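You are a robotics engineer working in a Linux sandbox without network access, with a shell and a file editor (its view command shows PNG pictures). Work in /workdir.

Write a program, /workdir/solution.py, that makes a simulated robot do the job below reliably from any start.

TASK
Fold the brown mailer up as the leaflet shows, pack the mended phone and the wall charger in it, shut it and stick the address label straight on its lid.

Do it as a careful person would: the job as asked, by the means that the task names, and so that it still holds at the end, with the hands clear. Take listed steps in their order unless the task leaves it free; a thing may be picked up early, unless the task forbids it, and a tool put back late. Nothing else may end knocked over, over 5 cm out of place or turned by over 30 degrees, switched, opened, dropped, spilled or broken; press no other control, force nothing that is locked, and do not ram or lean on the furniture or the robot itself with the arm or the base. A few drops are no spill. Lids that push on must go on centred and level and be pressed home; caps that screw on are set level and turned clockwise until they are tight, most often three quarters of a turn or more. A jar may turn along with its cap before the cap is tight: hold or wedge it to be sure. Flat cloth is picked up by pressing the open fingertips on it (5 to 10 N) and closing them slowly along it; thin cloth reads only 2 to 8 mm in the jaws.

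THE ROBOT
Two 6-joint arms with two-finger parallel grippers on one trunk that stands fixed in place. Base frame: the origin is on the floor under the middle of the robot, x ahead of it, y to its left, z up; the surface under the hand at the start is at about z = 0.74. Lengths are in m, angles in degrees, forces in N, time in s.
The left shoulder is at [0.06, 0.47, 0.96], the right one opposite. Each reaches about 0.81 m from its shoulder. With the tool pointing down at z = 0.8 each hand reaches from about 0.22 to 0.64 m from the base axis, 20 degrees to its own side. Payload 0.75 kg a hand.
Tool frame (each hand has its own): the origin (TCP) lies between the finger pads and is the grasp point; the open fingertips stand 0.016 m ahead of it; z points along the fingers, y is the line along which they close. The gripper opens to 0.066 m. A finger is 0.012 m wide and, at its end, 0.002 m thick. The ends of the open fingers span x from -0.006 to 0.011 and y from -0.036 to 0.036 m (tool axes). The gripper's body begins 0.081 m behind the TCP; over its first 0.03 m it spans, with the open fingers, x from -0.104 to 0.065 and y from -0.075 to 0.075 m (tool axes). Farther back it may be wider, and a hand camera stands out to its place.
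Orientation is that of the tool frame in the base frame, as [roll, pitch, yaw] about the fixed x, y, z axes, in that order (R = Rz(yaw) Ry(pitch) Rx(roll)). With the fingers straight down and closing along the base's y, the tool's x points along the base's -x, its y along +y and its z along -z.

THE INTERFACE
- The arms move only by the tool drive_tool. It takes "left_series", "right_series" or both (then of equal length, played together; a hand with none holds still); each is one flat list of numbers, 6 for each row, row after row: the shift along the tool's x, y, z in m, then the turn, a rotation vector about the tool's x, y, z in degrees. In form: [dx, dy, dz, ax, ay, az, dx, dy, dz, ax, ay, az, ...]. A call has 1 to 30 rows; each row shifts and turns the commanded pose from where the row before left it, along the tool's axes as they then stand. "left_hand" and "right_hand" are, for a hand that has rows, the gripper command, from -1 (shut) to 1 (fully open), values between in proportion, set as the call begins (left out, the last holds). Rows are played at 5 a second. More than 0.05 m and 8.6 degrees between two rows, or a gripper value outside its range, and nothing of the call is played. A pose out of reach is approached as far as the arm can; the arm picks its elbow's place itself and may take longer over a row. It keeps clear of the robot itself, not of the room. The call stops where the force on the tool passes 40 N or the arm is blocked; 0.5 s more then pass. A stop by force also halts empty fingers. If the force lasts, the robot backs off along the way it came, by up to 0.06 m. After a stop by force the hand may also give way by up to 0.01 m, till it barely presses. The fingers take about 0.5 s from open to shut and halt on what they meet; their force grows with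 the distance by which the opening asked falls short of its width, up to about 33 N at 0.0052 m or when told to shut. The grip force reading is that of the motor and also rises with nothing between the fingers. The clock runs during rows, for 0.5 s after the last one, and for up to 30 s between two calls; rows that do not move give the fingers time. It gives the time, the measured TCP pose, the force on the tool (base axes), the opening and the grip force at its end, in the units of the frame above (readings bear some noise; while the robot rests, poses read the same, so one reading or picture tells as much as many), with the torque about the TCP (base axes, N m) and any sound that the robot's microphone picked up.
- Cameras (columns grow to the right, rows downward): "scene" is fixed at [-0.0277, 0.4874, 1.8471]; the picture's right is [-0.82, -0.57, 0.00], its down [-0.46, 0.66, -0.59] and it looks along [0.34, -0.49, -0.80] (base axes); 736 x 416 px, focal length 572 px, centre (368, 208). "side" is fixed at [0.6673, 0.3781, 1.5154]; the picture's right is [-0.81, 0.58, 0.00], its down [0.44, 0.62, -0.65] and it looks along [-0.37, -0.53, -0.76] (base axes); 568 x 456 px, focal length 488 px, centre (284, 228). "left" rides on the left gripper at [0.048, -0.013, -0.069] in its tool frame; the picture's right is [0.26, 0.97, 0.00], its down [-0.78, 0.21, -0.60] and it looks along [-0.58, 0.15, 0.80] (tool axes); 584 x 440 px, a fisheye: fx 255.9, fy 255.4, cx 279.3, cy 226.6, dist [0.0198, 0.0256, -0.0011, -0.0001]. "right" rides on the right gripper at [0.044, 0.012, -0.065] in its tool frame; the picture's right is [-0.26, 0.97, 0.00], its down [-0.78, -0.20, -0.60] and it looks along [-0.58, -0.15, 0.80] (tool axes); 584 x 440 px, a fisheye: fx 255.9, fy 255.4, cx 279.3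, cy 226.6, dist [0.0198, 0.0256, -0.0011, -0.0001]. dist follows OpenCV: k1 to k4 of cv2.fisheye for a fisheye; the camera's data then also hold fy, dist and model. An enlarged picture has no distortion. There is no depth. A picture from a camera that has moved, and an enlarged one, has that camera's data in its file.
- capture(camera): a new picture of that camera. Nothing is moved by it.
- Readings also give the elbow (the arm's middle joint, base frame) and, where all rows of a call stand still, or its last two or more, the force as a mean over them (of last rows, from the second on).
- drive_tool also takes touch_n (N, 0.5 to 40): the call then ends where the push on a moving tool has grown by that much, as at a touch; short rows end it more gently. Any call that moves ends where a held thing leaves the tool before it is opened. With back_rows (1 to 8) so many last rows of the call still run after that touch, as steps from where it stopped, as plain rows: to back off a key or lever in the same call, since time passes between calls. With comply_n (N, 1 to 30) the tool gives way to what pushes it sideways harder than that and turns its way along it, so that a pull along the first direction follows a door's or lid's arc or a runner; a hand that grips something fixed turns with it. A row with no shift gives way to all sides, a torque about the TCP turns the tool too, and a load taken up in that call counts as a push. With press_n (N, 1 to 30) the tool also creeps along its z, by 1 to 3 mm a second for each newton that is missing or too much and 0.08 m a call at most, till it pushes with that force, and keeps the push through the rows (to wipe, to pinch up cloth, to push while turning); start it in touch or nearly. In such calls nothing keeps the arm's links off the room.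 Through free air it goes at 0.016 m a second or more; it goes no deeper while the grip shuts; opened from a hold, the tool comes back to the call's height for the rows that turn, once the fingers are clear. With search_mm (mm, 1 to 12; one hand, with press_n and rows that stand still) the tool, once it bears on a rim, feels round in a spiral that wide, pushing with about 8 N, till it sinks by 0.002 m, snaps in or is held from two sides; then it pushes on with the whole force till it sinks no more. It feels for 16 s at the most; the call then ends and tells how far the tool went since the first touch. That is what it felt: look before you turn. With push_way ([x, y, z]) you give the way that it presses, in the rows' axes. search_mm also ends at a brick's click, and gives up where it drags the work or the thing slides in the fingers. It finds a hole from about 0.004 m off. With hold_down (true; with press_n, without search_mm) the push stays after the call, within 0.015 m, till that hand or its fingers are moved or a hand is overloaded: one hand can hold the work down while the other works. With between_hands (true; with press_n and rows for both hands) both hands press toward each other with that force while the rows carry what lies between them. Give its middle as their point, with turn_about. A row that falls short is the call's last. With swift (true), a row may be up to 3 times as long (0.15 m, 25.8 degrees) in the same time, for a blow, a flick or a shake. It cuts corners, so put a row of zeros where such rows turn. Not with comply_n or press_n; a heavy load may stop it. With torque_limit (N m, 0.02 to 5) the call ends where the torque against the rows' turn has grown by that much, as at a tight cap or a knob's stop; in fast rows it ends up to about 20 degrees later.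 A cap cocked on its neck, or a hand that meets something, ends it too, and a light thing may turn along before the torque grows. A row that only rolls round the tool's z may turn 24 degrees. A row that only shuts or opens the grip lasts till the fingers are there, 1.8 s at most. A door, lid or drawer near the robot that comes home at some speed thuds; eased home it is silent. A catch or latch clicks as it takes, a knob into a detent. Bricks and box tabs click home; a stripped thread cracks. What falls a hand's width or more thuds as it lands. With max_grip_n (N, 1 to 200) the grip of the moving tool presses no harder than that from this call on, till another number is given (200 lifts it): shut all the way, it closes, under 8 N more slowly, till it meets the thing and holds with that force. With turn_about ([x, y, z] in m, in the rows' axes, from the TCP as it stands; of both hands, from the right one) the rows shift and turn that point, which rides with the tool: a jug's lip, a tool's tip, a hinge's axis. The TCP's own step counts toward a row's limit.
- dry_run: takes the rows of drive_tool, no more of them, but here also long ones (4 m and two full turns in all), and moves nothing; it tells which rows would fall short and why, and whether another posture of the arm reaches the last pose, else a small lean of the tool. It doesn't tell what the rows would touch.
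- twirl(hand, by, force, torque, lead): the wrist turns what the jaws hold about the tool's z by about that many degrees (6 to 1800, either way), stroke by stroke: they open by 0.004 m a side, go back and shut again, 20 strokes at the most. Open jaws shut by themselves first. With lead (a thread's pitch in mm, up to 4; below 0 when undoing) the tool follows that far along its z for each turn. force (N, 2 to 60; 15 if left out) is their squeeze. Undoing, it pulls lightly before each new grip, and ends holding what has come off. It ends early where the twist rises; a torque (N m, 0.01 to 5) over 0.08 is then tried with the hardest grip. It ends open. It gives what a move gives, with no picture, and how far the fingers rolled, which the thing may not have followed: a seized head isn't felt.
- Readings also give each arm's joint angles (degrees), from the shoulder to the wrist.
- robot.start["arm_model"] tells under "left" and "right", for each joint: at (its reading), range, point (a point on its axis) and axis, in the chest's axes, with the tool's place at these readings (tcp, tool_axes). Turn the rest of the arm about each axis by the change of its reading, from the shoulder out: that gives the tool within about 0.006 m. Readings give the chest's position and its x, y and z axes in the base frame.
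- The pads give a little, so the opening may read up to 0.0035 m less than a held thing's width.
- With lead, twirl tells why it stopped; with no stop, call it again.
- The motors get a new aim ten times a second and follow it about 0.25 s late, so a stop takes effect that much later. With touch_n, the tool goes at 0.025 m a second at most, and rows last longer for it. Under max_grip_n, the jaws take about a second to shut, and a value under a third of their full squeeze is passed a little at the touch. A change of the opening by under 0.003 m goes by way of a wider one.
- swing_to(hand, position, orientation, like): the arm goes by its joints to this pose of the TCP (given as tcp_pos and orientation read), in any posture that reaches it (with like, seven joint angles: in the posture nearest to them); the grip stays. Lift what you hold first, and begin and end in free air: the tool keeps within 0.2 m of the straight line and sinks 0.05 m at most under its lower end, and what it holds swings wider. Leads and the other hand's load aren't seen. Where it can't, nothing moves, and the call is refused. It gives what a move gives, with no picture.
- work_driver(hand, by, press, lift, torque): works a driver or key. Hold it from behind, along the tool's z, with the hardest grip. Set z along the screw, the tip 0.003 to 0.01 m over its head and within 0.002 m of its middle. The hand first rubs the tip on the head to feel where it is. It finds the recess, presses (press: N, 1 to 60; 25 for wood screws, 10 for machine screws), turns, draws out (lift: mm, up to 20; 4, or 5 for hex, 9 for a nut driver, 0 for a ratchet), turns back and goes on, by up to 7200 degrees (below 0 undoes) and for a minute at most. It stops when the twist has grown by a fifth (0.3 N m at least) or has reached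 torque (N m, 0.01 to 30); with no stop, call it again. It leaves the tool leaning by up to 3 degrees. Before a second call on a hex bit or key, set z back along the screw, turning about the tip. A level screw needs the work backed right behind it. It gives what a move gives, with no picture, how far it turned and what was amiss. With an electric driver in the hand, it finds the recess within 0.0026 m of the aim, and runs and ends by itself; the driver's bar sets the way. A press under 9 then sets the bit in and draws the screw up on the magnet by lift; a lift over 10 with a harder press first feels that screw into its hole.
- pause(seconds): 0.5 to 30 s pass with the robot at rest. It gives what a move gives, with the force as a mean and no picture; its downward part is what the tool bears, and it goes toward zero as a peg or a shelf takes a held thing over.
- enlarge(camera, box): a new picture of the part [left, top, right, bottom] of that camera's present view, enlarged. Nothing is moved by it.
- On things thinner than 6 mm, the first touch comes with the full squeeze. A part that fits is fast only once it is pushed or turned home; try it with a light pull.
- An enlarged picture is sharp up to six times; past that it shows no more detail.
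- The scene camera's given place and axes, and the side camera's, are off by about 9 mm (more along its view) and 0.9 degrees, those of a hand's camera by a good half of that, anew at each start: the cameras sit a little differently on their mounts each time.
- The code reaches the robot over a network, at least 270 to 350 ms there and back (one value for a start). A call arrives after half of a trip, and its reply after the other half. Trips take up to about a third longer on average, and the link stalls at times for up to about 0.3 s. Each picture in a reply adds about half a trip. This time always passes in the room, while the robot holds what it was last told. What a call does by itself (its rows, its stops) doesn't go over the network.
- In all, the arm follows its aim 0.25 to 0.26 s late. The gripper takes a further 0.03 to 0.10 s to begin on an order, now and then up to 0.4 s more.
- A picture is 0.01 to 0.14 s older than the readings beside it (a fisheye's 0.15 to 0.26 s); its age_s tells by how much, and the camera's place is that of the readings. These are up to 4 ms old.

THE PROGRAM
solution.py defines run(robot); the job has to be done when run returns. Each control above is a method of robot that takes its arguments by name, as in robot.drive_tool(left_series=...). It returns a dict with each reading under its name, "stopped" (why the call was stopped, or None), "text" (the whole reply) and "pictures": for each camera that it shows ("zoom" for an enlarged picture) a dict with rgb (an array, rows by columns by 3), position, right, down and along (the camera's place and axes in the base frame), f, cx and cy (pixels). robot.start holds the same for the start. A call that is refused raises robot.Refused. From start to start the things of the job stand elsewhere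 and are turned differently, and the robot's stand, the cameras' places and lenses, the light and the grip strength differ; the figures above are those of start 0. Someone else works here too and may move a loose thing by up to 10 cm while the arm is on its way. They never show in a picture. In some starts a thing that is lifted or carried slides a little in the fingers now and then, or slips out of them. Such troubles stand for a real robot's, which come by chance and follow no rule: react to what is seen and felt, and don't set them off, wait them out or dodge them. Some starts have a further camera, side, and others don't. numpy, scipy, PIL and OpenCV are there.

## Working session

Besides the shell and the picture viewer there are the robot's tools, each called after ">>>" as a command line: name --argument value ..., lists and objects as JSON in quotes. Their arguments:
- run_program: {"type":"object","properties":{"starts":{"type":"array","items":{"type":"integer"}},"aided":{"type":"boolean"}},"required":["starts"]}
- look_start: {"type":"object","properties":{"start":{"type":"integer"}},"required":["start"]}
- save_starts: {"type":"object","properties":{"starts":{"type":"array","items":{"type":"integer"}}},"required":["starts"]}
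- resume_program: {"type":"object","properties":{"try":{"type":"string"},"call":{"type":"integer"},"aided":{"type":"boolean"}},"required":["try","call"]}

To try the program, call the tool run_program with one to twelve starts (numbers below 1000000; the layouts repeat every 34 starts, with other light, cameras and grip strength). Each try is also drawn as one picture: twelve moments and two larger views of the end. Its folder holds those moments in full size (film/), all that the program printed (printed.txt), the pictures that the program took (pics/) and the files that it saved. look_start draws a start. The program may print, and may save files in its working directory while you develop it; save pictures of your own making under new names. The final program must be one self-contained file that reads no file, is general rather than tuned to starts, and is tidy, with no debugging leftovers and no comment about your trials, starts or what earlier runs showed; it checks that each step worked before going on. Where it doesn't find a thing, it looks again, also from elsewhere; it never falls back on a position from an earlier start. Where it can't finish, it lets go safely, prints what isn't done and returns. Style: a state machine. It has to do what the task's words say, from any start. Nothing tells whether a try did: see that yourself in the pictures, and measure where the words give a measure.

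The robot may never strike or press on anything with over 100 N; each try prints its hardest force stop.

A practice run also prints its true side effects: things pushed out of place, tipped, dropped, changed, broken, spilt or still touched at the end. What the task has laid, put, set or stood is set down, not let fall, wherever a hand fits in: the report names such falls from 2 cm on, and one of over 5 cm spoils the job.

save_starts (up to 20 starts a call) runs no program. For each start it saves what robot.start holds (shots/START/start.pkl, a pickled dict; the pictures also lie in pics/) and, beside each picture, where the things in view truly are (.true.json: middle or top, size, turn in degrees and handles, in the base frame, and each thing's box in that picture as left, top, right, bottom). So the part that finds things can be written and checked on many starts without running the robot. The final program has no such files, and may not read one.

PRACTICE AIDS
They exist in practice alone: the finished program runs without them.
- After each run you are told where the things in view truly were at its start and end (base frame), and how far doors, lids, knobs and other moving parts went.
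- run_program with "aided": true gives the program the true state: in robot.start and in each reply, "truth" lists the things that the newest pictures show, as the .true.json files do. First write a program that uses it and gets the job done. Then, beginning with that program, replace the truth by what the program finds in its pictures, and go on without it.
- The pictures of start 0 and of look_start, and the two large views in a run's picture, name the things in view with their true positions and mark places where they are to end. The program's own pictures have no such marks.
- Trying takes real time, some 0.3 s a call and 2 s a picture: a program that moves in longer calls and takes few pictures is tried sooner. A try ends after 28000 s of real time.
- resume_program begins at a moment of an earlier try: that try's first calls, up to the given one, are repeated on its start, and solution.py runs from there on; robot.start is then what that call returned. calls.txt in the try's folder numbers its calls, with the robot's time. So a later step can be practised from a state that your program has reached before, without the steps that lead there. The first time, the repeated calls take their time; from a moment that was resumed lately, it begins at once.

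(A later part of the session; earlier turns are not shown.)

>>> run_program --starts '[1,3,9,30,2,6,0,8,10,11,12,13]' --aided true

```text
start 1: the program ran to its end; ended at 1617 s after 1064 calls; force stops 0; side effects: none; picture: runs/086_start1/film.png
truly, at the start (base frame, m): brown mailer middle [0.284, -0.06, 0.741], turned -121.0 degrees; mended phone middle [0.5, -0.343, 0.748], turned -34.0 degrees; brown mailer inside top [0.287, -0.062, 0.743], turned -121.0 degrees; wall charger middle [0.548, -0.237, 0.749], turned 43.0 degrees; address label middle [0.437, 0.163, 0.815], turned -104.0 degrees; brown mailer left outer wall middle [0.344, 0.042, 0.741], turned to 0.0 degrees (shut 90.0, open 0.0); brown mailer left wall top middle [0.361, 0.07, 0.741], turned to -0.0 degrees (shut 90.0, open 0.0); brown mailer left back ear middle [0.407, -0.008, 0.741], turned to 0.0 degrees (shut 90.0, open 0.0); brown mailer left inner wall middle [0.378, 0.097, 0.741], turned to -0.0 degrees (shut 90.0, open 0.0); brown mailer left front ear middle [0.271, 0.073, 0.741], turned to -0.0 degrees (shut 90.0, open 0.0); label feeder middle [0.482, 0.152, 0.777], turned -104.0 degrees; brown mailer back wall middle [0.353, -0.101, 0.741], turned to 0.0 degrees (shut 90.0, open 0.0); brown mailer front wall middle [0.215, -0.018, 0.741], turned to -0.0 degrees (shut 90.0, open 0.0); brown mailer left lid wing middle [0.472, -0.058, 0.741], turned to 0.0 degrees (shut 90.0, open 0.0); brown mailer lid middle [0.422, -0.142, 0.741], turned to -0.0 degrees (shut 90.0, open 0.0); brown mailer right lid wing middle [0.371, -0.227, 0.741], turned to 0.0 degrees (shut 90.0, open 0.0)
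truly, at the end (base frame, m): brown mailer middle [0.378, -0.059, 0.741], turned -88.0 degrees; mended phone middle [0.378, -0.062, 0.751], turned -88.0 degrees; wall charger middle [0.379, -0.051, 0.768], turned 92.0 degrees; address label middle [0.379, -0.073, 0.8], turned -86.0 degrees; brown mailer right wall top middle [0.381, -0.144, 0.801], turned to 90.4 degrees (shut 90.0, open 0.0); label feeder middle [0.482, 0.152, 0.777], turned -103.0 degrees; brown mailer left wall top middle [0.374, 0.026, 0.801], turned to 90.1 degrees (shut 90.0, open 0.0); brown mailer right outer wall middle [0.381, -0.147, 0.771], turned to 89.5 degrees (shut 90.0, open 0.0); brown mailer left outer wall middle [0.374, 0.03, 0.771], turned to 89.5 degrees (shut 90.0, open 0.0); brown mailer right lid wing middle [0.384, -0.135, 0.777], turned to 90.2 degrees (shut 90.0, open 0.0); brown mailer right inner wall middle [0.381, -0.14, 0.772], turned to 88.9 degrees (shut 90.0, open 0.0); brown mailer left lid wing middle [0.377, 0.018, 0.777], turned to 90.2 degrees (shut 90.0, open 0.0); brown mailer left inner wall middle [0.374, 0.023, 0.772], turned to 89.2 degrees (shut 90.0, open 0.0); brown mailer right back ear middle [0.41, -0.143, 0.77], turned to 89.4 degrees (shut 90.0, open 0.0); boot logger middle [0.465, 0.369, 0.788], turned -90.0 degrees; brown mailer lid middle [0.38, -0.059, 0.798], turned to 93.0 degrees (shut 90.0, open 0.0)
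truly, parts that move: brown mailer left outer wall turns from 90 (shut) to 0 (open) degrees: 0 at the start, -1 to 90.4 on the way, 89.5 at the end; brown mailer left wall top turns from 90 (shut) to 0 (open) degrees: -0 at the start, -1 to 99.4 on the way, 90.1 at the end; brown mailer left back ear turns from 90 (shut) to 0 (open) degrees: 0 at the start, -48.5 to 167.6 on the way, 89.4 at the end; brown mailer left inner wall turns from 90 (shut) to 0 (open) degrees: -0 at the start, -0 to 109.5 on the way, 89.2 at the end; brown mailer left front ear turns from 90 (shut) to 0 (open) degrees: -0 at the start, -39.5 to 148 on the way, 89.4 at the end; brown mailer back wall turns from 90 (shut) to 0 (open) degrees: 0 at the start, 0 to 154.2 on the way, 89.7 at the end; brown mailer front wall turns from 90 (shut) to 0 (open) degrees: -0 at the start, -0 to 150.2 on the way, 89.3 at the end; brown mailer left lid wing turns from 90 (shut) to 0 (open) degrees: 0 at the start, 0 to 172 on the way, 90.2 at the end

start 3: the program ran to its end; ended at 2064 s after 1248 calls; force stops 1, the hardest at 40 N; side effects: none; picture: runs/086_start3/film.png
truly, at the start (base frame, m): brown mailer middle [0.228, 0.034, 0.741], turned -93.0 degrees; mended phone middle [0.292, -0.219, 0.748], turned -177.0 degrees; brown mailer inside top [0.232, 0.034, 0.743], turned -93.0 degrees; wall charger middle [0.46, -0.187, 0.749], turned -36.0 degrees; address label middle [0.344, 0.391, 0.815], turned -109.0 degrees; brown mailer left back ear middle [0.313, 0.138, 0.741], turned to 0.0 degrees (shut 90.0, open 0.0); brown mailer left lid wing middle [0.394, 0.125, 0.741], turned to 0.0 degrees (shut 90.0, open 0.0); brown mailer back wall middle [0.309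, 0.03, 0.741], turned to -0.0 degrees (shut 90.0, open 0.0); brown mailer left outer wall middle [0.234, 0.152, 0.741], turned to -0.0 degrees (shut 90.0, open 0.0); brown mailer left wall top middle [0.236, 0.185, 0.741], turned to -0.0 degrees (shut 90.0, open 0.0); brown mailer right back ear middle [0.303, -0.077, 0.741], turned to 0.0 degrees (shut 90.0, open 0.0); brown mailer lid middle [0.389, 0.027, 0.741], turned to -0.0 degrees (shut 90.0, open 0.0); brown mailer right lid wing middle [0.384, -0.072, 0.741], turned to 0.0 degrees (shut 90.0, open 0.0); brown mailer left inner wall middle [0.237, 0.217, 0.741], turned to -0.0 degrees (shut 90.0, open 0.0); brown mailer right outer wall middle [0.223, -0.084, 0.741], turned to -0.0 degrees (shut 90.0, open 0.0); brown mailer right wall top middle [0.221, -0.116, 0.741], turned to -0.0 degrees (shut 90.0, open 0.0)
truly, at the end (base frame, m): brown mailer middle [0.377, -0.046, 0.741], turned -90.0 degrees; mended phone middle [0.379, -0.047, 0.751], turned 88.0 degrees; brown mailer inside top [0.381, -0.046, 0.743], turned -90.0 degrees; wall charger middle [0.378, -0.056, 0.768], turned -91.0 degrees; address label middle [0.373, -0.06, 0.8], turned -89.0 degrees; brown mailer right wall top middle [0.376, -0.131, 0.801], turned to 89.9 degrees (shut 90.0, open 0.0); brown mailer left wall top middle [0.377, 0.039, 0.801], turned to 89.4 degrees (shut 90.0, open 0.0); brown mailer right outer wall middle [0.376, -0.134, 0.771], turned to 89.5 degrees (shut 90.0, open 0.0); brown mailer right lid wing middle [0.378, -0.122, 0.777], turned to 92.2 degrees (shut 90.0, open 0.0); brown mailer right inner wall middle [0.376, -0.127, 0.772], turned to 89.4 degrees (shut 90.0, open 0.0); brown mailer left outer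 wall middle [0.377, 0.043, 0.771], turned to 89.5 degrees (shut 90.0, open 0.0); brown mailer right back ear middle [0.405, -0.131, 0.769], turned to 89.4 degrees (shut 90.0, open 0.0); brown mailer left lid wing middle [0.379, 0.031, 0.777], turned to 89.9 degrees (shut 90.0, open 0.0); brown mailer left inner wall middle [0.377, 0.036, 0.772], turned to 89.9 degrees (shut 90.0, open 0.0); brown mailer left back ear middle [0.406, 0.039, 0.769], turned to 89.4 degrees (shut 90.0, open 0.0); label feeder middle [0.388, 0.376, 0.777], turned -109.0 degrees
truly, parts that move: brown mailer left back ear turns from 90 (shut) to 0 (open) degrees: 0 at the start, -38.5 to 169.5 on the way, 89.4 at the end; brown mailer left lid wing turns from 90 (shut) to 0 (open) degrees: 0 at the start, 0 to 172 on the way, 89.9 at the end; brown mailer back wall turns from 90 (shut) to 0 (open) degrees: -0 at the start, -0.1 to 151.6 on the way, 90.4 at the end; brown mailer left outer wall turns from 90 (shut) to 0 (open) degrees: -0 at the start, -1.9 to 90.5 on the way, 89.5 at the end; brown mailer left wall top turns from 90 (shut) to 0 (open) degrees: -0 at the start, -1.2 to 99.2 on the way, 89.4 at the end; brown mailer right back ear turns from 90 (shut) to 0 (open) degrees: 0 at the start, -38.5 to 164 on the way, 89.4 at the end; brown mailer lid turns from 90 (shut) to 0 (open) degrees: -0 at the start, -51.2 to 93.1 on the way, 92.2 at the end; brown mailer right lid wing turns from 90 (shut) to 0 (open) degrees: 0 at the start, 0 to 172 on the way, 92.2 at the end

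start 9: the program ran to its end; ended at 1730 s after 1072 calls; force stops 2, the hardest at 44 N; side effects: none; picture: runs/086_start9/film.png
truly, at the start (base frame, m): brown mailer middle [0.317, -0.05, 0.741], turned -101.0 degrees; mended phone middle [0.291, -0.351, 0.748], turned 130.0 degrees; brown mailer inside top [0.321, -0.051, 0.743], turned -101.0 degrees; wall charger middle [0.452, -0.292, 0.749], turned 128.0 degrees; address label middle [0.407, 0.222, 0.815], turned -101.0 degrees; brown mailer left front ear middle [0.26, 0.071, 0.741], turned to -0.0 degrees (shut 90.0, open 0.0); brown mailer left outer wall middle [0.34, 0.066, 0.741], turned to -0.0 degrees (shut 90.0, open 0.0); brown mailer front wall middle [0.238, -0.035, 0.741], turned to 0.0 degrees (shut 90.0, open 0.0); brown mailer left wall top middle [0.347, 0.098, 0.741], turned to -0.0 degrees (shut 90.0, open 0.0); brown mailer left inner wall middle [0.353, 0.129, 0.741], turned to -0.0 degrees (shut 90.0, open 0.0); brown mailer right inner wall middle [0.282, -0.23, 0.741], turned to -0.0 degrees (shut 90.0, open 0.0); brown mailer left back ear middle [0.416, 0.04, 0.741], turned to 0.0 degrees (shut 90.0, open 0.0); brown mailer back wall middle [0.397, -0.066, 0.741], turned to -0.0 degrees (shut 90.0, open 0.0); brown mailer right back ear middle [0.374, -0.171, 0.741], turned to 0.0 degrees (shut 90.0, open 0.0); brown mailer right lid wing middle [0.456, -0.178, 0.741], turned to 0.0 degrees (shut 90.0, open 0.0); brown mailer right wall top middle [0.288, -0.198, 0.741], turned to -0.0 degrees (shut 90.0, open 0.0)
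truly, at the end (base frame, m): brown mailer middle [0.337, 0.003, 0.741], turned -92.0 degrees; mended phone middle [0.544, -0.343, 0.748], turned 90.0 degrees; brown mailer inside top [0.341, 0.003, 0.743], turned -92.0 degrees; wall charger middle [0.464, -0.355, 0.749], turned 60.0 degrees; address label middle [0.407, 0.222, 0.815], turned -101.0 degrees; brown mailer right lid wing middle [0.409, -0.08, 0.852], turned to 76.7 degrees (shut 90.0, open 0.0); brown mailer left lid wing middle [0.413, 0.079, 0.852], turned to 88.7 degrees (shut 90.0, open 0.0); label feeder middle [0.452, 0.213, 0.777], turned -101.0 degrees; brown mailer right wall top middle [0.335, -0.082, 0.801], turned to 89.1 degrees (shut 90.0, open 0.0); brown mailer left wall top middle [0.34, 0.089, 0.801], turned to 89.4 degrees (shut 90.0, open 0.0); boot logger middle [0.465, 0.369, 0.788], turned -90.0 degrees; brown mailer right back ear middle [0.367, -0.083, 0.772], turned to 89.4 degrees (shut 90.0, open 0.0); brown mailer right outer wall middle [0.335, -0.085, 0.771], turned to 89.5 degrees (shut 90.0, open 0.0); brown mailer left back ear middle [0.372, 0.088, 0.772], turned to 89.4 degrees (shut 90.0, open 0.0); brown mailer left outer wall middle [0.34, 0.092, 0.771], turned to 89.5 degrees (shut 90.0, open 0.0); brown mailer right inner wall middle [0.335, -0.078, 0.772], turned to 90.2 degrees (shut 90.0, open 0.0)
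truly, parts that move: brown mailer left front ear turns from 90 (shut) to 0 (open) degrees: -0 at the start, -27.9 to 149.2 on the way, 89.4 at the end; brown mailer left outer wall turns from 90 (shut) to 0 (open) degrees: -0 at the start, -13.8 to 90.4 on the way, 89.5 at the end; brown mailer front wall turns from 90 (shut) to 0 (open) degrees: 0 at the start, 0 to 147.3 on the way, 89.5 at the end; brown mailer left wall top turns from 90 (shut) to 0 (open) degrees: -0 at the start, -1 to 98.5 on the way, 89.4 at the end; brown mailer left inner wall turns from 90 (shut) to 0 (open) degrees: -0 at the start, -0 to 109.8 on the way, 89.9 at the end; brown mailer right inner wall turns from 90 (shut) to 0 (open) degrees: -0 at the start, -0 to 108.1 on the way, 90.2 at the end; brown mailer left back ear turns from 90 (shut) to 0 (open) degrees: 0 at the start, -56.7 to 172 on the way, 89.4 at the end; brown mailer back wall turns from 90 (shut) to 0 (open) degrees: -0 at the start, -0 to 156.6 on the way, 83.4 at the end

start 30: the program ran to its end; ended at 1836 s after 1164 calls; force stops 1, the hardest at 40 N; side effects: none; picture: runs/086_start30/film.png
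truly, at the start (base frame, m): brown mailer middle [0.334, 0.017, 0.741], turned -121.0 degrees; mended phone middle [0.229, -0.25, 0.748], turned -76.0 degrees; brown mailer inside top [0.337, 0.014, 0.743], turned -121.0 degrees; wall charger middle [0.5, -0.245, 0.749], turned 91.0 degrees; address label middle [0.373, 0.344, 0.815], turned -89.0 degrees; brown mailer left front ear middle [0.321, 0.15, 0.741], turned to -0.0 degrees (shut 90.0, open 0.0); brown mailer left outer wall middle [0.395, 0.117, 0.741], turned to -0.0 degrees (shut 90.0, open 0.0); brown mailer left wall top middle [0.412, 0.145, 0.741], turned to -0.0 degrees (shut 90.0, open 0.0); brown mailer front wall middle [0.265, 0.058, 0.741], turned to 0.0 degrees (shut 90.0, open 0.0); brown mailer left inner wall middle [0.428, 0.173, 0.741], turned to -0.0 degrees (shut 90.0, open 0.0); brown mailer right back ear middle [0.346, -0.117, 0.741], turned to 0.0 degrees (shut 90.0, open 0.0); brown mailer left back ear middle [0.457, 0.067, 0.741], turned to 0.0 degrees (shut 90.0, open 0.0); brown mailer right outer wall middle [0.272, -0.084, 0.741], turned to -0.0 degrees (shut 90.0, open 0.0); brown mailer right wall top middle [0.255, -0.112, 0.741], turned to -0.0 degrees (shut 90.0, open 0.0); brown mailer back wall middle [0.403, -0.026, 0.741], turned to -0.0 degrees (shut 90.0, open 0.0); brown mailer right inner wall middle [0.239, -0.14, 0.741], turned to -0.0 degrees (shut 90.0, open 0.0)
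truly, at the end (base frame, m): brown mailer middle [0.38, -0.128, 0.741], turned -91.0 degrees; mended phone middle [0.378, -0.126, 0.751], turned -92.0 degrees; brown mailer inside top [0.384, -0.128, 0.743], turned -91.0 degrees; wall charger middle [0.38, -0.12, 0.768], turned 89.0 degrees; address label middle [0.376, -0.142, 0.8], turned -91.0 degrees; brown mailer right wall top middle [0.378, -0.213, 0.801], turned to 88.5 degrees (shut 90.0, open 0.0); brown mailer left wall top middle [0.381, -0.043, 0.801], turned to 89.5 degrees (shut 90.0, open 0.0); brown mailer right outer wall middle [0.378, -0.216, 0.771], turned to 89.5 degrees (shut 90.0, open 0.0); brown mailer right lid wing middle [0.38, -0.204, 0.777], turned to 93.0 degrees (shut 90.0, open 0.0); brown mailer right inner wall middle [0.378, -0.209, 0.772], turned to 90.8 degrees (shut 90.0, open 0.0); brown mailer right front ear middle [0.348, -0.212, 0.77], turned to 89.4 degrees (shut 90.0, open 0.0); brown mailer left outer wall middle [0.381, -0.039, 0.771], turned to 89.5 degrees (shut 90.0, open 0.0); brown mailer right back ear middle [0.407, -0.213, 0.769], turned to 89.5 degrees (shut 90.0, open 0.0); brown mailer left lid wing middle [0.382, -0.051, 0.777], turned to 91.2 degrees (shut 90.0, open 0.0); brown mailer left front ear middle [0.351, -0.042, 0.77], turned to 89.4 degrees (shut 90.0, open 0.0); brown mailer left inner wall middle [0.381, -0.046, 0.772], turned to 89.8 degrees (shut 90.0, open 0.0)
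truly, parts that move: brown mailer left front ear turns from 90 (shut) to 0 (open) degrees: -0 at the start, -29.3 to 150.2 on the way, 89.4 at the end; brown mailer left outer wall turns from 90 (shut) to 0 (open) degrees: -0 at the start, -0.9 to 90.4 on the way, 89.5 at the end; brown mailer left wall top turns from 90 (shut) to 0 (open) degrees: -0 at the start, -0.8 to 98.6 on the way, 89.5 at the end; brown mailer front wall turns from 90 (shut) to 0 (open) degrees: 0 at the start, 0 to 147.8 on the way, 88 at the end; brown mailer left inner wall turns from 90 (shut) to 0 (open) degrees: -0 at the start, -0 to 110.2 on the way, 89.8 at the end; brown mailer right back ear turns from 90 (shut) to 0 (open) degrees: 0 at the start, -64.8 to 165.5 on the way, 89.5 at the end; brown mailer left back ear turns from 90 (shut) to 0 (open) degrees: 0 at the start, -64.8 to 172 on the way, 89.5 at the end; brown mailer right outer wall turns from 90 (shut) to 0 (open) degrees: -0 at the start, -14.2 to 90.5 on the way, 89.5 at the end

start 2: the program ran to its end; ended at 1833 s after 1223 calls; force stops 3, the hardest at 40 N; side effects: none; picture: runs/086_start2/film.png
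truly, at the start (base frame, m): brown mailer middle [0.282, -0.103, 0.741], turned -105.0 degrees; mended phone middle [0.392, -0.324, 0.748], turned 95.0 degrees; brown mailer inside top [0.286, -0.104, 0.743], turned -105.0 degrees; wall charger middle [0.51, -0.336, 0.749], turned -77.0 degrees; address label middle [0.496, 0.185, 0.815], turned -59.0 degrees; brown mailer left outer wall middle [0.312, 0.011, 0.741], turned to -0.0 degrees (shut 90.0, open 0.0); brown mailer left front ear middle [0.233, 0.021, 0.741], turned to -0.0 degrees (shut 90.0, open 0.0); brown mailer left wall top middle [0.321, 0.043, 0.741], turned to -0.0 degrees (shut 90.0, open 0.0); brown mailer left inner wall middle [0.329, 0.073, 0.741], turned to -0.0 degrees (shut 90.0, open 0.0); brown mailer left back ear middle [0.387, -0.02, 0.741], turned to 0.0 degrees (shut 90.0, open 0.0); brown mailer front wall middle [0.204, -0.083, 0.741], turned to 0.0 degrees (shut 90.0, open 0.0); brown mailer right lid wing middle [0.413, -0.239, 0.741], turned to 0.0 degrees (shut 90.0, open 0.0); brown mailer right back ear middle [0.332, -0.227, 0.741], turned to 0.0 degrees (shut 90.0, open 0.0); brown mailer back wall middle [0.361, -0.124, 0.741], turned to -0.0 degrees (shut 90.0, open 0.0); brown mailer right inner wall middle [0.236, -0.28, 0.741], turned to -0.0 degrees (shut 90.0, open 0.0); brown mailer right wall top middle [0.244, -0.249, 0.741], turned to -0.0 degrees (shut 90.0, open 0.0)
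truly, at the end (base frame, m): brown mailer middle [0.383, -0.057, 0.741], turned -90.0 degrees; brown mailer inside top [0.387, -0.057, 0.743], turned -90.0 degrees; address label middle [0.379, -0.073, 0.8], turned -90.0 degrees; brown mailer right wall top middle [0.383, -0.142, 0.801], turned to 89.7 degrees (shut 90.0, open 0.0); brown mailer left wall top middle [0.383, 0.028, 0.8], turned to 90.7 degrees (shut 90.0, open 0.0); brown mailer right outer wall middle [0.383, -0.146, 0.771], turned to 89.5 degrees (shut 90.0, open 0.0); brown mailer left outer wall middle [0.383, 0.031, 0.771], turned to 89.5 degrees (shut 90.0, open 0.0); brown mailer right front ear middle [0.354, -0.142, 0.77], turned to 89.4 degrees (shut 90.0, open 0.0); brown mailer right lid wing middle [0.385, -0.134, 0.777], turned to 91.8 degrees (shut 90.0, open 0.0); brown mailer right inner wall middle [0.383, -0.139, 0.772], turned to 89.6 degrees (shut 90.0, open 0.0); brown mailer left front ear middle [0.354, 0.028, 0.77], turned to 89.4 degrees (shut 90.0, open 0.0); brown mailer left lid wing middle [0.385, 0.019, 0.777], turned to 91.2 degrees (shut 90.0, open 0.0); brown mailer left inner wall middle [0.383, 0.024, 0.772], turned to 88.6 degrees (shut 90.0, open 0.0); brown mailer right back ear middle [0.412, -0.142, 0.769], turned to 89.5 degrees (shut 90.0, open 0.0); brown mailer left back ear middle [0.412, 0.028, 0.769], turned to 89.5 degrees (shut 90.0, open 0.0); label feeder middle [0.536, 0.209, 0.777], turned -58.0 degrees
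truly, parts that move: brown mailer left outer wall turns from 90 (shut) to 0 (open) degrees: -0 at the start, -16.8 to 90.5 on the way, 89.5 at the end; brown mailer left front ear turns from 90 (shut) to 0 (open) degrees: -0 at the start, -29.3 to 149.1 on the way, 89.4 at the end; brown mailer left wall top turns from 90 (shut) to 0 (open) degrees: -0 at the start, -0.8 to 99.1 on the way, 90.7 at the end; brown mailer left inner wall turns from 90 (shut) to 0 (open) degrees: -0 at the start, -0 to 108.6 on the way, 88.6 at the end; brown mailer left back ear turns from 90 (shut) to 0 (open) degrees: 0 at the start, -46.5 to 170.9 on the way, 89.5 at the end; brown mailer front wall turns from 90 (shut) to 0 (open) degrees: 0 at the start, 0 to 147.5 on the way, 89.1 at the end; brown mailer right lid wing turns from 90 (shut) to 0 (open) degrees: 0 at the start, 0 to 172 on the way, 91.8 at the end; brown mailer right back ear turns from 90 (shut) to 0 (open) degrees: 0 at the start, -46.5 to 163.7 on the way, 89.5 at the end

start 6: the program ran to its end; ended at 1565 s after 987 calls; force stops 0; side effects: none; picture: runs/086_start6/film.png
truly, at the start (base frame, m): brown mailer middle [0.294, -0.075, 0.741], turned -101.0 degrees; mended phone middle [0.556, -0.274, 0.748], turned 102.0 degrees; brown mailer inside top [0.298, -0.075, 0.743], turned -101.0 degrees; wall charger middle [0.453, -0.272, 0.749], turned -8.0 degrees; address label middle [0.497, 0.265, 0.815], turned -94.0 degrees; brown mailer left outer wall middle [0.317, 0.041, 0.741], turned to -0.0 degrees (shut 90.0, open 0.0); brown mailer left wall top middle [0.323, 0.073, 0.741], turned to -0.0 degrees (shut 90.0, open 0.0); brown mailer left back ear middle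 [0.393, 0.015, 0.741], turned to 0.0 degrees (shut 90.0, open 0.0); brown mailer left inner wall middle [0.329, 0.105, 0.741], turned to -0.0 degrees (shut 90.0, open 0.0); brown mailer left front ear middle [0.237, 0.046, 0.741], turned to -0.0 degrees (shut 90.0, open 0.0); brown mailer back wall middle [0.373, -0.09, 0.741], turned to -0.0 degrees (shut 90.0, open 0.0); brown mailer left lid wing middle [0.471, -0.009, 0.741], turned to 0.0 degrees (shut 90.0, open 0.0); brown mailer front wall middle [0.215, -0.059, 0.741], turned to 0.0 degrees (shut 90.0, open 0.0); brown mailer lid middle [0.451, -0.106, 0.741], turned to -0.0 degrees (shut 90.0, open 0.0); brown mailer right lid wing middle [0.432, -0.203, 0.741], turned to 0.0 degrees (shut 90.0, open 0.0); brown mailer right back ear middle [0.351, -0.195, 0.741], turned to 0.0 degrees (shut 90.0, open 0.0)
truly, at the end (base frame, m): brown mailer middle [0.386, -0.023, 0.741], turned -90.0 degrees; mended phone middle [0.386, -0.026, 0.751], turned -89.0 degrees; brown mailer inside top [0.39, -0.023, 0.743], turned -90.0 degrees; wall charger middle [0.389, -0.033, 0.768], turned -91.0 degrees; address label middle [0.385, -0.041, 0.799], turned -89.0 degrees; brown mailer right wall top middle [0.386, -0.109, 0.801], turned to 88.6 degrees (shut 90.0, open 0.0); brown mailer left wall top middle [0.386, 0.062, 0.801], turned to 89.3 degrees (shut 90.0, open 0.0); brown mailer right outer wall middle [0.386, -0.112, 0.771], turned to 89.5 degrees (shut 90.0, open 0.0); brown mailer left outer wall middle [0.386, 0.065, 0.771], turned to 89.5 degrees (shut 90.0, open 0.0); brown mailer right inner wall middle [0.386, -0.105, 0.772], turned to 90.7 degrees (shut 90.0, open 0.0); brown mailer right front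 ear middle [0.357, -0.109, 0.77], turned to 89.4 degrees (shut 90.0, open 0.0); brown mailer right lid wing middle [0.395, -0.1, 0.776], turned to 91.5 degrees (shut 90.0, open 0.0); brown mailer right back ear middle [0.419, -0.109, 0.772], turned to 89.4 degrees (shut 90.0, open 0.0); brown mailer left front ear middle [0.356, 0.062, 0.77], turned to 89.4 degrees (shut 90.0, open 0.0); brown mailer left inner wall middle [0.386, 0.058, 0.772], turned to 90.0 degrees (shut 90.0, open 0.0); brown mailer left lid wing middle [0.395, 0.053, 0.776], turned to 91.4 degrees (shut 90.0, open 0.0)
truly, parts that move: brown mailer left outer wall turns from 90 (shut) to 0 (open) degrees: -0 at the start, -1 to 90.4 on the way, 89.5 at the end; brown mailer left wall top turns from 90 (shut) to 0 (open) degrees: -0 at the start, -1.2 to 98.7 on the way, 89.3 at the end; brown mailer left back ear turns from 90 (shut) to 0 (open) degrees: 0 at the start, -55 to 171.6 on the way, 89.4 at the end; brown mailer left inner wall turns from 90 (shut) to 0 (open) degrees: -0 at the start, -0 to 110.1 on the way, 90 at the end; brown mailer left front ear turns from 90 (shut) to 0 (open) degrees: -0 at the start, -27.9 to 153.6 on the way, 89.4 at the end; brown mailer back wall turns from 90 (shut) to 0 (open) degrees: -0 at the start, -0 to 156.4 on the way, 83.6 at the end; brown mailer left lid wing turns from 90 (shut) to 0 (open) degrees: 0 at the start, 0 to 172 on the way, 91.4 at the end; brown mailer front wall turns from 90 (shut) to 0 (open) degrees: 0 at the start, 0 to 147.3 on the way, 89.1 at the end

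start 0: the program ran to its end; ended at 1433 s after 925 calls; force stops 0; side effects: none; picture: runs/086_start0/film.png
truly, at the start (base frame, m): brown mailer middle [0.319, -0.069, 0.741], turned -73.0 degrees; mended phone middle [0.405, -0.342, 0.748], turned 44.0 degrees; brown mailer inside top [0.322, -0.068, 0.743], turned -73.0 degrees; wall charger middle [0.541, -0.329, 0.749], turned -3.0 degrees; address label middle [0.442, 0.202, 0.815], turned -89.0 degrees; brown mailer left back ear middle [0.362, 0.057, 0.741], turned to 0.0 degrees (shut 90.0, open 0.0); brown mailer left outer wall middle [0.283, 0.043, 0.741], turned to -0.0 degrees (shut 90.0, open 0.0); brown mailer left wall top middle [0.273, 0.075, 0.741], turned to -0.0 degrees (shut 90.0, open 0.0); brown mailer left inner wall middle [0.264, 0.105, 0.741], turned to -0.0 degrees (shut 90.0, open 0.0); brown mailer left lid wing middle [0.442, 0.073, 0.741], turned to 0.0 degrees (shut 90.0, open 0.0); brown mailer back wall middle [0.396, -0.045, 0.741], turned to -0.0 degrees (shut 90.0, open 0.0); brown mailer left front ear middle [0.21, 0.009, 0.741], turned to -0.0 degrees (shut 90.0, open 0.0); brown mailer lid middle [0.472, -0.021, 0.741], turned to -0.0 degrees (shut 90.0, open 0.0); label feeder middle [0.488, 0.203, 0.777], turned -89.0 degrees; brown mailer front wall middle [0.242, -0.093, 0.741], turned to 0.0 degrees (shut 90.0, open 0.0); brown mailer tuck flap middle [0.544, 0.002, 0.741], turned to -0.0 degrees (shut 90.0, open 0.0)
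truly, at the end (base frame, m): brown mailer middle [0.383, -0.067, 0.741], turned -90.0 degrees; mended phone middle [0.384, -0.071, 0.751], turned 90.0 degrees; brown mailer inside top [0.387, -0.067, 0.743], turned -90.0 degrees; wall charger middle [0.386, -0.058, 0.768], turned 91.0 degrees; address label middle [0.382, -0.079, 0.8], turned -90.0 degrees; brown mailer right wall top middle [0.383, -0.152, 0.801], turned to 89.2 degrees (shut 90.0, open 0.0); brown mailer left wall top middle [0.383, 0.019, 0.8], turned to 90.5 degrees (shut 90.0, open 0.0); label feeder middle [0.489, 0.202, 0.777], turned -89.0 degrees; brown mailer right outer wall middle [0.382, -0.155, 0.771], turned to 89.5 degrees (shut 90.0, open 0.0); brown mailer right front ear middle [0.353, -0.152, 0.77], turned to 89.4 degrees (shut 90.0, open 0.0); brown mailer right inner wall middle [0.383, -0.148, 0.772], turned to 90.1 degrees (shut 90.0, open 0.0); brown mailer right lid wing middle [0.388, -0.143, 0.777], turned to 92.4 degrees (shut 90.0, open 0.0); brown mailer left outer wall middle [0.383, 0.022, 0.771], turned to 89.5 degrees (shut 90.0, open 0.0); brown mailer right back ear middle [0.413, -0.152, 0.771], turned to 89.4 degrees (shut 90.0, open 0.0); brown mailer left front ear middle [0.354, 0.019, 0.77], turned to 89.4 degrees (shut 90.0, open 0.0); brown mailer left lid wing middle [0.389, 0.011, 0.777], turned to 89.0 degrees (shut 90.0, open 0.0)
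truly, parts that move: brown mailer left back ear turns from 90 (shut) to 0 (open) degrees: 0 at the start, -53.6 to 170.3 on the way, 89.4 at the end; brown mailer left outer wall turns from 90 (shut) to 0 (open) degrees: -0 at the start, -0.8 to 90.4 on the way, 89.5 at the end; brown mailer left wall top turns from 90 (shut) to 0 (open) degrees: -0 at the start, -1.1 to 99.1 on the way, 90.5 at the end; brown mailer left inner wall turns from 90 (shut) to 0 (open) degrees: -0 at the start, -0 to 109.2 on the way, 88.7 at the end; brown mailer left lid wing turns from 90 (shut) to 0 (open) degrees: 0 at the start, 0 to 172 on the way, 89 at the end; brown mailer back wall turns from 90 (shut) to 0 (open) degrees: -0 at the start, -0 to 156 on the way, 86.7 at the end; brown mailer left front ear turns from 90 (shut) to 0 (open) degrees: -0 at the start, -25.7 to 149 on the way, 89.4 at the end; brown mailer lid turns from 90 (shut) to 0 (open) degrees: -0 at the start, -50.2 to 98.2 on the way, 95.9 at the end

start 8: the program ran to its end; ended at 1652 s after 1003 calls; force stops 0; side effects: none; picture: runs/086_start8/film.png
truly, at the start (base frame, m): brown mailer middle [0.339, -0.042, 0.741], turned -66.0 degrees; mended phone middle [0.315, -0.344, 0.748], turned 1.0 degrees; brown mailer inside top [0.343, -0.04, 0.743], turned -66.0 degrees; wall charger middle [0.467, -0.293, 0.749], turned -91.0 degrees; address label middle [0.376, 0.211, 0.815], turned -90.0 degrees; brown mailer left back ear middle [0.368, 0.089, 0.741], turned to 0.0 degrees (shut 90.0, open 0.0); brown mailer left outer wall middle [0.291, 0.066, 0.741], turned to -0.0 degrees (shut 90.0, open 0.0); brown mailer left wall top middle [0.278, 0.096, 0.741],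 turned to -0.0 degrees (shut 90.0, open 0.0); brown mailer left inner wall middle [0.265, 0.125, 0.741], turned to -0.0 degrees (shut 90.0, open 0.0); label feeder middle [0.422, 0.211, 0.777], turned -90.0 degrees; brown mailer left lid wing middle [0.446, 0.113, 0.741], turned to 0.0 degrees (shut 90.0, open 0.0); brown mailer right inner wall middle [0.413, -0.209, 0.741], turned to -0.0 degrees (shut 90.0, open 0.0); brown mailer back wall middle [0.413, -0.009, 0.741], turned to -0.0 degrees (shut 90.0, open 0.0); brown mailer left front ear middle [0.223, 0.024, 0.741], turned to -0.0 degrees (shut 90.0, open 0.0); brown mailer right wall top middle [0.4, -0.18, 0.741], turned to -0.0 degrees (shut 90.0, open 0.0); brown mailer lid middle [0.486, 0.023, 0.741], turned to -0.0 degrees (shut 90.0, open 0.0)
truly, at the end (base frame, m): brown mailer middle [0.381, -0.055, 0.741], turned -90.0 degrees; mended phone middle [0.382, -0.057, 0.751], turned -90.0 degrees; brown mailer inside top [0.385, -0.055, 0.743], turned -90.0 degrees; wall charger middle [0.382, -0.065, 0.768], turned -90.0 degrees; address label middle [0.381, -0.068, 0.8], turned -89.0 degrees; label feeder middle [0.422, 0.211, 0.777], turned -89.0 degrees; brown mailer left wall top middle [0.381, 0.03, 0.801], turned to 89.0 degrees (shut 90.0, open 0.0); brown mailer right wall top middle [0.382, -0.14, 0.801], turned to 90.1 degrees (shut 90.0, open 0.0); brown mailer left outer wall middle [0.381, 0.033, 0.771], turned to 89.5 degrees (shut 90.0, open 0.0); brown mailer right outer wall middle [0.382, -0.144, 0.771], turned to 89.5 degrees (shut 90.0, open 0.0); brown mailer left lid wing middle [0.382, 0.022, 0.777], turned to 89.0 degrees (shut 90.0, open 0.0); brown mailer right front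 ear middle [0.353, -0.141, 0.77], turned to 89.4 degrees (shut 90.0, open 0.0); brown mailer right lid wing middle [0.383, -0.132, 0.777], turned to 89.8 degrees (shut 90.0, open 0.0); brown mailer left front ear middle [0.351, 0.03, 0.77], turned to 89.4 degrees (shut 90.0, open 0.0); brown mailer left inner wall middle [0.381, 0.026, 0.772], turned to 90.3 degrees (shut 90.0, open 0.0); brown mailer right inner wall middle [0.382, -0.137, 0.772], turned to 89.2 degrees (shut 90.0, open 0.0)
truly, parts that move: brown mailer left back ear turns from 90 (shut) to 0 (open) degrees: 0 at the start, -55.2 to 167.8 on the way, 89.5 at the end; brown mailer left outer wall turns from 90 (shut) to 0 (open) degrees: -0 at the start, -1 to 90.4 on the way, 89.5 at the end; brown mailer left wall top turns from 90 (shut) to 0 (open) degrees: -0 at the start, -1 to 98.7 on the way, 89 at the end; brown mailer left inner wall turns from 90 (shut) to 0 (open) degrees: -0 at the start, -0 to 111.3 on the way, 90.3 at the end; brown mailer left lid wing turns from 90 (shut) to 0 (open) degrees: 0 at the start, 0 to 163.7 on the way, 89 at the end; brown mailer right inner wall turns from 90 (shut) to 0 (open) degrees: -0 at the start, -0 to 110.4 on the way, 89.2 at the end; brown mailer back wall turns from 90 (shut) to 0 (open) degrees: -0 at the start, -0 to 156.4 on the way, 91.2 at the end; brown mailer left front ear turns from 90 (shut) to 0 (open) degrees: -0 at the start, -33.1 to 147.2 on the way, 89.4 at the end

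start 10: the program ran to its end; ended at 2114 s after 1049 calls; force stops 0; side effects: none; picture: runs/086_start10/film.png
truly, at the start (base frame, m): brown mailer middle [0.368, -0.037, 0.741], turned -118.0 degrees; mended phone middle [0.266, -0.357, 0.748], turned 131.0 degrees; brown mailer inside top [0.371, -0.039, 0.743], turned -118.0 degrees; wall charger middle [0.46, -0.309, 0.749], turned 10.0 degrees; address label middle [0.488, 0.237, 0.815], turned -113.0 degrees; brown mailer front wall middle [0.296, 0.0, 0.741], turned to 0.0 degrees (shut 90.0, open 0.0); brown mailer left front ear middle [0.347, 0.095, 0.741], turned to -0.0 degrees (shut 90.0, open 0.0); brown mailer left outer wall middle [0.422, 0.067, 0.741], turned to -0.0 degrees (shut 90.0, open 0.0); brown mailer left wall top middle [0.437, 0.097, 0.741], turned to -0.0 degrees (shut 90.0, open 0.0); brown mailer left back ear middle [0.488, 0.021, 0.741], turned to 0.0 degrees (shut 90.0, open 0.0); brown mailer back wall middle [0.44, -0.075, 0.741], turned to -0.0 degrees (shut 90.0, open 0.0); brown mailer left inner wall middle [0.452, 0.125, 0.741], turned to -0.0 degrees (shut 90.0, open 0.0); brown mailer right back ear middle [0.389, -0.169, 0.741], turned to 0.0 degrees (shut 90.0, open 0.0); brown mailer right front ear middle [0.247, -0.096, 0.741], turned to -0.0 degrees (shut 90.0, open 0.0); brown mailer right inner wall middle [0.283, -0.199, 0.741], turned to -0.0 degrees (shut 90.0, open 0.0); brown mailer right lid wing middle [0.465, -0.199, 0.741], turned to 0.0 degrees (shut 90.0, open 0.0)
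truly, at the end (base frame, m): brown mailer middle [0.28, -0.088, 0.741], turned -33.0 degrees; mended phone middle [0.283, -0.089, 0.751], turned 145.0 degrees; brown mailer inside top [0.282, -0.084, 0.743], turned -33.0 degrees; wall charger middle [0.289, -0.096, 0.768], turned -35.0 degrees; address label middle [0.489, 0.242, 0.815], turned -116.0 degrees; brown mailer right lid wing middle [0.376, -0.106, 0.851], turned to 49.9 degrees (shut 90.0, open 0.0); brown mailer right wall top middle [0.352, -0.134, 0.801], turned to 89.4 degrees (shut 90.0, open 0.0); brown mailer right front ear middle [0.336, -0.159, 0.77], turned to 89.4 degrees (shut 90.0, open 0.0); label feeder middle [0.53, 0.222, 0.777], turned -116.0 degrees; brown mailer right outer wall middle [0.355, -0.135, 0.771], turned to 89.5 degrees (shut 90.0, open 0.0); brown mailer right inner wall middle [0.349, -0.132, 0.772], turned to 89.9 degrees (shut 90.0, open 0.0); brown mailer lid middle [0.309, -0.043, 0.85], turned to -3.8 degrees (shut 90.0, open 0.0); brown mailer tuck flap middle [0.297, -0.062, 0.91], turned to 69.7 degrees (shut 90.0, open 0.0); brown mailer right back ear middle [0.367, -0.11, 0.769], turned to 89.4 degrees (shut 90.0, open 0.0); brown mailer left lid wing middle [0.233, -0.02, 0.852], turned to 90.7 degrees (shut 90.0, open 0.0); brown mailer front wall middle [0.252, -0.132, 0.771], turned to 87.8 degrees (shut 90.0, open 0.0)
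truly, parts that move: brown mailer front wall turns from 90 (shut) to 0 (open) degrees: 0 at the start, 0 to 149.4 on the way, 87.8 at the end; brown mailer left front ear turns from 90 (shut) to 0 (open) degrees: -0 at the start, -36 to 145.2 on the way, 89.4 at the end; brown mailer left outer wall turns from 90 (shut) to 0 (open) degrees: -0 at the start, -0.7 to 90.4 on the way, 89.5 at the end; brown mailer left wall top turns from 90 (shut) to 0 (open) degrees: -0 at the start, -1.1 to 98.7 on the way, 87.9 at the end; brown mailer left back ear turns from 90 (shut) to 0 (open) degrees: 0 at the start, -49.8 to 172 on the way, 89.5 at the end; brown mailer back wall turns from 90 (shut) to 0 (open) degrees: -0 at the start, -0 to 154.7 on the way, 91.2 at the end; brown mailer left inner wall turns from 90 (shut) to 0 (open) degrees: -0 at the start, -0.1 to 107.2 on the way, 91.4 at the end; brown mailer right back ear turns from 90 (shut) to 0 (open) degrees: 0 at the start, -49.8 to 165 on the way, 89.4 at the end

start 11: the program ran to its end; ended at 1514 s after 942 calls; force stops 0; side effects: none; picture: runs/086_start11/film.png
truly, at the start (base frame, m): brown mailer middle [0.342, 0.056, 0.741], turned -122.0 degrees; mended phone middle [0.316, -0.169, 0.748], turned -169.0 degrees; brown mailer inside top [0.346, 0.054, 0.743], turned -122.0 degrees; wall charger middle [0.52, -0.215, 0.749], turned 89.0 degrees; address label middle [0.522, 0.369, 0.815], turned -91.0 degrees; brown mailer right lid wing middle [0.426, -0.112, 0.741], turned to 0.0 degrees (shut 90.0, open 0.0); brown mailer right back ear middle [0.353, -0.077, 0.741], turned to 0.0 degrees (shut 90.0, open 0.0); brown mailer lid middle [0.478, -0.029,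 0.741], turned to -0.0 degrees (shut 90.0, open 0.0); brown mailer back wall middle [0.411, 0.013, 0.741], turned to -0.0 degrees (shut 90.0, open 0.0); brown mailer right outer wall middle [0.28, -0.044, 0.741], turned to -0.0 degrees (shut 90.0, open 0.0); brown mailer right wall top middle [0.262, -0.072, 0.741], turned to -0.0 degrees (shut 90.0, open 0.0); brown mailer left front ear middle [0.332, 0.189, 0.741], turned to -0.0 degrees (shut 90.0, open 0.0); brown mailer tuck flap middle [0.543, -0.069, 0.741], turned to -0.0 degrees (shut 90.0, open 0.0); brown mailer right inner wall middle [0.246, -0.099, 0.741], turned to -0.0 degrees (shut 90.0, open 0.0); brown mailer left wall top middle [0.422, 0.184, 0.741], turned to -0.0 degrees (shut 90.0, open 0.0); brown mailer left outer wall middle [0.405, 0.156, 0.741], turned to -0.0 degrees (shut 90.0, open 0.0)
truly, at the end (base frame, m): brown mailer middle [0.293, -0.103, 0.741], turned -98.0 degrees; mended phone middle [0.303, -0.104, 0.751], turned -96.0 degrees; brown mailer inside top [0.297, -0.104, 0.743], turned -98.0 degrees; wall charger middle [0.306, -0.098, 0.768], turned 84.0 degrees; address label middle [0.522, 0.369, 0.815], turned -91.0 degrees; brown mailer right lid wing middle [0.306, -0.188, 0.848], turned to 74.5 degrees (shut 90.0, open 0.0); brown mailer left lid wing middle [0.327, -0.03, 0.848], turned to 91.4 degrees (shut 90.0, open 0.0); brown mailer left wall top middle [0.305, -0.019, 0.801], turned to 90.4 degrees (shut 90.0, open 0.0); brown mailer right wall top middle [0.282, -0.188, 0.8], turned to 94.9 degrees (shut 90.0, open 0.0); brown mailer right back ear middle [0.31, -0.191, 0.769], turned to 89.5 degrees (shut 90.0, open 0.0); brown mailer tuck flap middle [0.308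, -0.105, 0.907], turned to 67.6 degrees (shut 90.0, open 0.0); brown mailer left back ear middle [0.333, -0.023, 0.769], turned to 89.5 degrees (shut 90.0, open 0.0); brown mailer left outer wall middle [0.305, -0.015, 0.771], turned to 89.5 degrees (shut 90.0, open 0.0); brown mailer right outer wall middle [0.281, -0.191, 0.771], turned to 89.5 degrees (shut 90.0, open 0.0); brown mailer lid middle [0.338, -0.109, 0.85], turned to 4.8 degrees (shut 90.0, open 0.0); brown mailer left inner wall middle [0.304, -0.022, 0.772], turned to 88.9 degrees (shut 90.0, open 0.0)
truly, parts that move: brown mailer right lid wing turns from 90 (shut) to 0 (open) degrees: 0 at the start, 0 to 172 on the way, 74.5 at the end; brown mailer right back ear turns from 90 (shut) to 0 (open) degrees: 0 at the start, -41.5 to 166.7 on the way, 89.5 at the end; brown mailer lid turns from 90 (shut) to 0 (open) degrees: -0 at the start, -49.6 to 36.2 on the way, 4.8 at the end; brown mailer back wall turns from 90 (shut) to 0 (open) degrees: -0 at the start, -0 to 152.2 on the way, 91.3 at the end; brown mailer right outer wall turns from 90 (shut) to 0 (open) degrees: -0 at the start, -0 to 90.5 on the way, 89.5 at the end; brown mailer right wall top turns from 90 (shut) to 0 (open) degrees: -0 at the start, -0 to 98.9 on the way, 94.9 at the end; brown mailer left front ear turns from 90 (shut) to 0 (open) degrees: -0 at the start, -41.5 to 152.2 on the way, 89.4 at the end; brown mailer tuck flap turns from 90 (shut) to 0 (open) degrees: -0 at the start, -0.6 to 135.4 on the way, 67.6 at the end

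start 12: the program ran to its end; ended at 1905 s after 1001 calls; force stops 0; side effects: none; picture: runs/086_start12/film.png
truly, at the start (base frame, m): brown mailer middle [0.332, -0.066, 0.741], turned -85.0 degrees; mended phone middle [0.288, -0.341, 0.748], turned -37.0 degrees; brown mailer inside top [0.336, -0.066, 0.743], turned -85.0 degrees; wall charger middle [0.555, -0.262, 0.749], turned -54.0 degrees; address label middle [0.515, 0.187, 0.815], turned -56.0 degrees; brown mailer left outer wall middle [0.321, 0.051, 0.741], turned to -0.0 degrees (shut 90.0, open 0.0); brown mailer left wall top middle [0.318, 0.084, 0.741], turned to -0.0 degrees (shut 90.0, open 0.0); brown mailer left back ear middle [0.401, 0.048, 0.741], turned to 0.0 degrees (shut 90.0, open 0.0); brown mailer left inner wall middle [0.315, 0.116, 0.741], turned to -0.0 degrees (shut 90.0, open 0.0); brown mailer left front ear middle [0.243, 0.034, 0.741], turned to -0.0 degrees (shut 90.0, open 0.0); brown mailer left lid wing middle [0.483, 0.046, 0.741], turned to 0.0 degrees (shut 90.0, open 0.0); brown mailer back wall middle [0.412, -0.059, 0.741], turned to -0.0 degrees (shut 90.0, open 0.0); brown mailer front wall middle [0.251, -0.073, 0.741], turned to 0.0 degrees (shut 90.0, open 0.0); brown mailer right inner wall middle [0.348, -0.248, 0.741], turned to -0.0 degrees (shut 90.0, open 0.0); brown mailer right wall top middle [0.345, -0.217, 0.741], turned to -0.0 degrees (shut 90.0, open 0.0); brown mailer right outer wall middle [0.342, -0.184, 0.741], turned to -0.0 degrees (shut 90.0, open 0.0)
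truly, at the end (base frame, m): brown mailer middle [0.316, -0.121, 0.741], turned -68.0 degrees; mended phone middle [0.319, -0.122, 0.751], turned -69.0 degrees; brown mailer inside top [0.319, -0.119, 0.743], turned -68.0 degrees; wall charger middle [0.325, -0.129, 0.768], turned -69.0 degrees; address label middle [0.515, 0.187, 0.815], turned -56.0 degrees; brown mailer right lid wing middle [0.38, -0.188, 0.852], turned to 62.6 degrees (shut 90.0, open 0.0); brown mailer right wall top middle [0.348, -0.2, 0.801], turned to 88.5 degrees (shut 90.0, open 0.0); brown mailer right outer wall middle [0.349, -0.203, 0.771], turned to 89.5 degrees (shut 90.0, open 0.0); brown mailer right front ear middle [0.319, -0.212, 0.771], turned to 89.4 degrees (shut 90.0, open 0.0); brown mailer tuck flap middle [0.346, -0.108, 0.912], turned to 65.8 degrees (shut 90.0, open 0.0); brown mailer right inner wall middle [0.346, -0.196, 0.772], turned to 90.8 degrees (shut 90.0, open 0.0); brown mailer right back ear middle [0.374, -0.189, 0.769], turned to 89.4 degrees (shut 90.0, open 0.0); brown mailer left lid wing middle [0.316, -0.037, 0.852], turned to 88.5 degrees (shut 90.0, open 0.0); brown mailer lid middle [0.365, -0.101, 0.85], turned to -4.1 degrees (shut 90.0, open 0.0); brown mailer front wall middle [0.266, -0.141, 0.771], turned to 85.1 degrees (shut 90.0, open 0.0); brown mailer left wall top middle [0.283, -0.042, 0.8], turned to 90.6 degrees (shut 90.0, open 0.0)
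truly, parts that move: brown mailer left outer wall turns from 90 (shut) to 0 (open) degrees: -0 at the start, -0.6 to 90.5 on the way, 89.5 at the end; brown mailer left wall top turns from 90 (shut) to 0 (open) degrees: -0 at the start, -0.8 to 99.2 on the way, 90.6 at the end; brown mailer left back ear turns from 90 (shut) to 0 (open) degrees: 0 at the start, -44.5 to 166.2 on the way, 89.4 at the end; brown mailer left inner wall turns from 90 (shut) to 0 (open) degrees: -0 at the start, -0 to 108.2 on the way, 88.7 at the end; brown mailer left front ear turns from 90 (shut) to 0 (open) degrees: -0 at the start, -28.5 to 150.6 on the way, 89.4 at the end; brown mailer left lid wing turns from 90 (shut) to 0 (open) degrees: 0 at the start, 0 to 172 on the way, 88.5 at the end; brown mailer back wall turns from 90 (shut) to 0 (open) degrees: -0 at the start, -0.1 to 153.2 on the way, 90.9 at the end; brown mailer front wall turns from 90 (shut) to 0 (open) degrees: 0 at the start, 0 to 147.4 on the way, 85.1 at the end

start 13: the program ran to its end; ended at 1758 s after 1081 calls; force stops 0; side effects: none; picture: runs/086_start13/film.png
truly, at the start (base frame, m): brown mailer middle [0.266, 0.059, 0.741], turned -66.0 degrees; mended phone middle [0.369, -0.254, 0.748], turned 151.0 degrees; brown mailer inside top [0.27, 0.061, 0.743], turned -66.0 degrees; wall charger middle [0.45, -0.099, 0.749], turned 131.0 degrees; address label middle [0.38, 0.339, 0.815], turned -99.0 degrees; brown mailer left lid wing middle [0.374, 0.213, 0.741], turned to 0.0 degrees (shut 90.0, open 0.0); label feeder middle [0.425, 0.332, 0.777], turned -99.0 degrees; brown mailer left back ear middle [0.296, 0.189, 0.741], turned to 0.0 degrees (shut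 90.0, open 0.0); brown mailer right inner wall middle [0.34, -0.109, 0.741], turned to -0.0 degrees (shut 90.0, open 0.0); brown mailer right wall top middle [0.327, -0.079, 0.741], turned to -0.0 degrees (shut 90.0, open 0.0); brown mailer lid middle [0.414, 0.123, 0.741], turned to -0.0 degrees (shut 90.0, open 0.0); brown mailer right outer wall middle [0.314, -0.049, 0.741], turned to -0.0 degrees (shut 90.0, open 0.0); brown mailer back wall middle [0.341, 0.091, 0.741], turned to -0.0 degrees (shut 90.0, open 0.0); brown mailer right back ear middle [0.382, -0.008, 0.741], turned to 0.0 degrees (shut 90.0, open 0.0); brown mailer tuck flap middle [0.483, 0.153, 0.741], turned to -0.0 degrees (shut 90.0, open 0.0); brown mailer right front ear middle [0.236, -0.071, 0.741], turned to -0.0 degrees (shut 90.0, open 0.0)
truly, at the end (base frame, m): brown mailer middle [0.402, -0.057, 0.741], turned -89.0 degrees; mended phone middle [0.402, -0.06, 0.751], turned 91.0 degrees; wall charger middle [0.404, -0.05, 0.768], turned 91.0 degrees; address label middle [0.399, -0.074, 0.8], turned -89.0 degrees; brown mailer right wall top middle [0.403, -0.142, 0.801], turned to 86.8 degrees (shut 90.0, open 0.0); brown mailer left wall top middle [0.401, 0.028, 0.801], turned to 89.3 degrees (shut 90.0, open 0.0); brown mailer right outer wall middle [0.403, -0.145, 0.771], turned to 89.5 degrees (shut 90.0, open 0.0); brown mailer right front ear middle [0.373, -0.142, 0.77], turned to 89.4 degrees (shut 90.0, open 0.0); brown mailer left outer wall middle [0.401, 0.032, 0.771], turned to 89.5 degrees (shut 90.0, open 0.0); brown mailer right lid wing middle [0.404, -0.134, 0.777], turned to 90.6 degrees (shut 90.0, open 0.0); brown mailer right inner wall middle [0.403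, -0.138, 0.772], turned to 92.4 degrees (shut 90.0, open 0.0); brown mailer left lid wing middle [0.402, 0.02, 0.777], turned to 91.5 degrees (shut 90.0, open 0.0); brown mailer left inner wall middle [0.401, 0.025, 0.772], turned to 90.0 degrees (shut 90.0, open 0.0); brown mailer right back ear middle [0.431, -0.142, 0.769], turned to 89.5 degrees (shut 90.0, open 0.0); brown mailer left back ear middle [0.429, 0.029, 0.769], turned to 89.5 degrees (shut 90.0, open 0.0); label feeder middle [0.425, 0.332, 0.777], turned -99.0 degrees
truly, parts that move: brown mailer left lid wing turns from 90 (shut) to 0 (open) degrees: 0 at the start, 0 to 172 on the way, 91.5 at the end; brown mailer left back ear turns from 90 (shut) to 0 (open) degrees: 0 at the start, -49.9 to 171.3 on the way, 89.5 at the end; brown mailer right inner wall turns from 90 (shut) to 0 (open) degrees: -0 at the start, -0 to 110 on the way, 92.4 at the end; brown mailer right wall top turns from 90 (shut) to 0 (open) degrees: -0 at the start, -0.2 to 98.8 on the way, 86.8 at the end; brown mailer lid turns from 90 (shut) to 0 (open) degrees: -0 at the start, -51.6 to 91.9 on the way, 91.5 at the end; brown mailer right outer wall turns from 90 (shut) to 0 (open) degrees: -0 at the start, -0 to 90.5 on the way, 89.5 at the end; brown mailer back wall turns from 90 (shut) to 0 (open) degrees: -0 at the start, -0 to 154.5 on the way, 91.2 at the end; brown mailer right back ear turns from 90 (shut) to 0 (open) degrees: 0 at the start, -49.9 to 167.2 on the way, 89.5 at the end
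```

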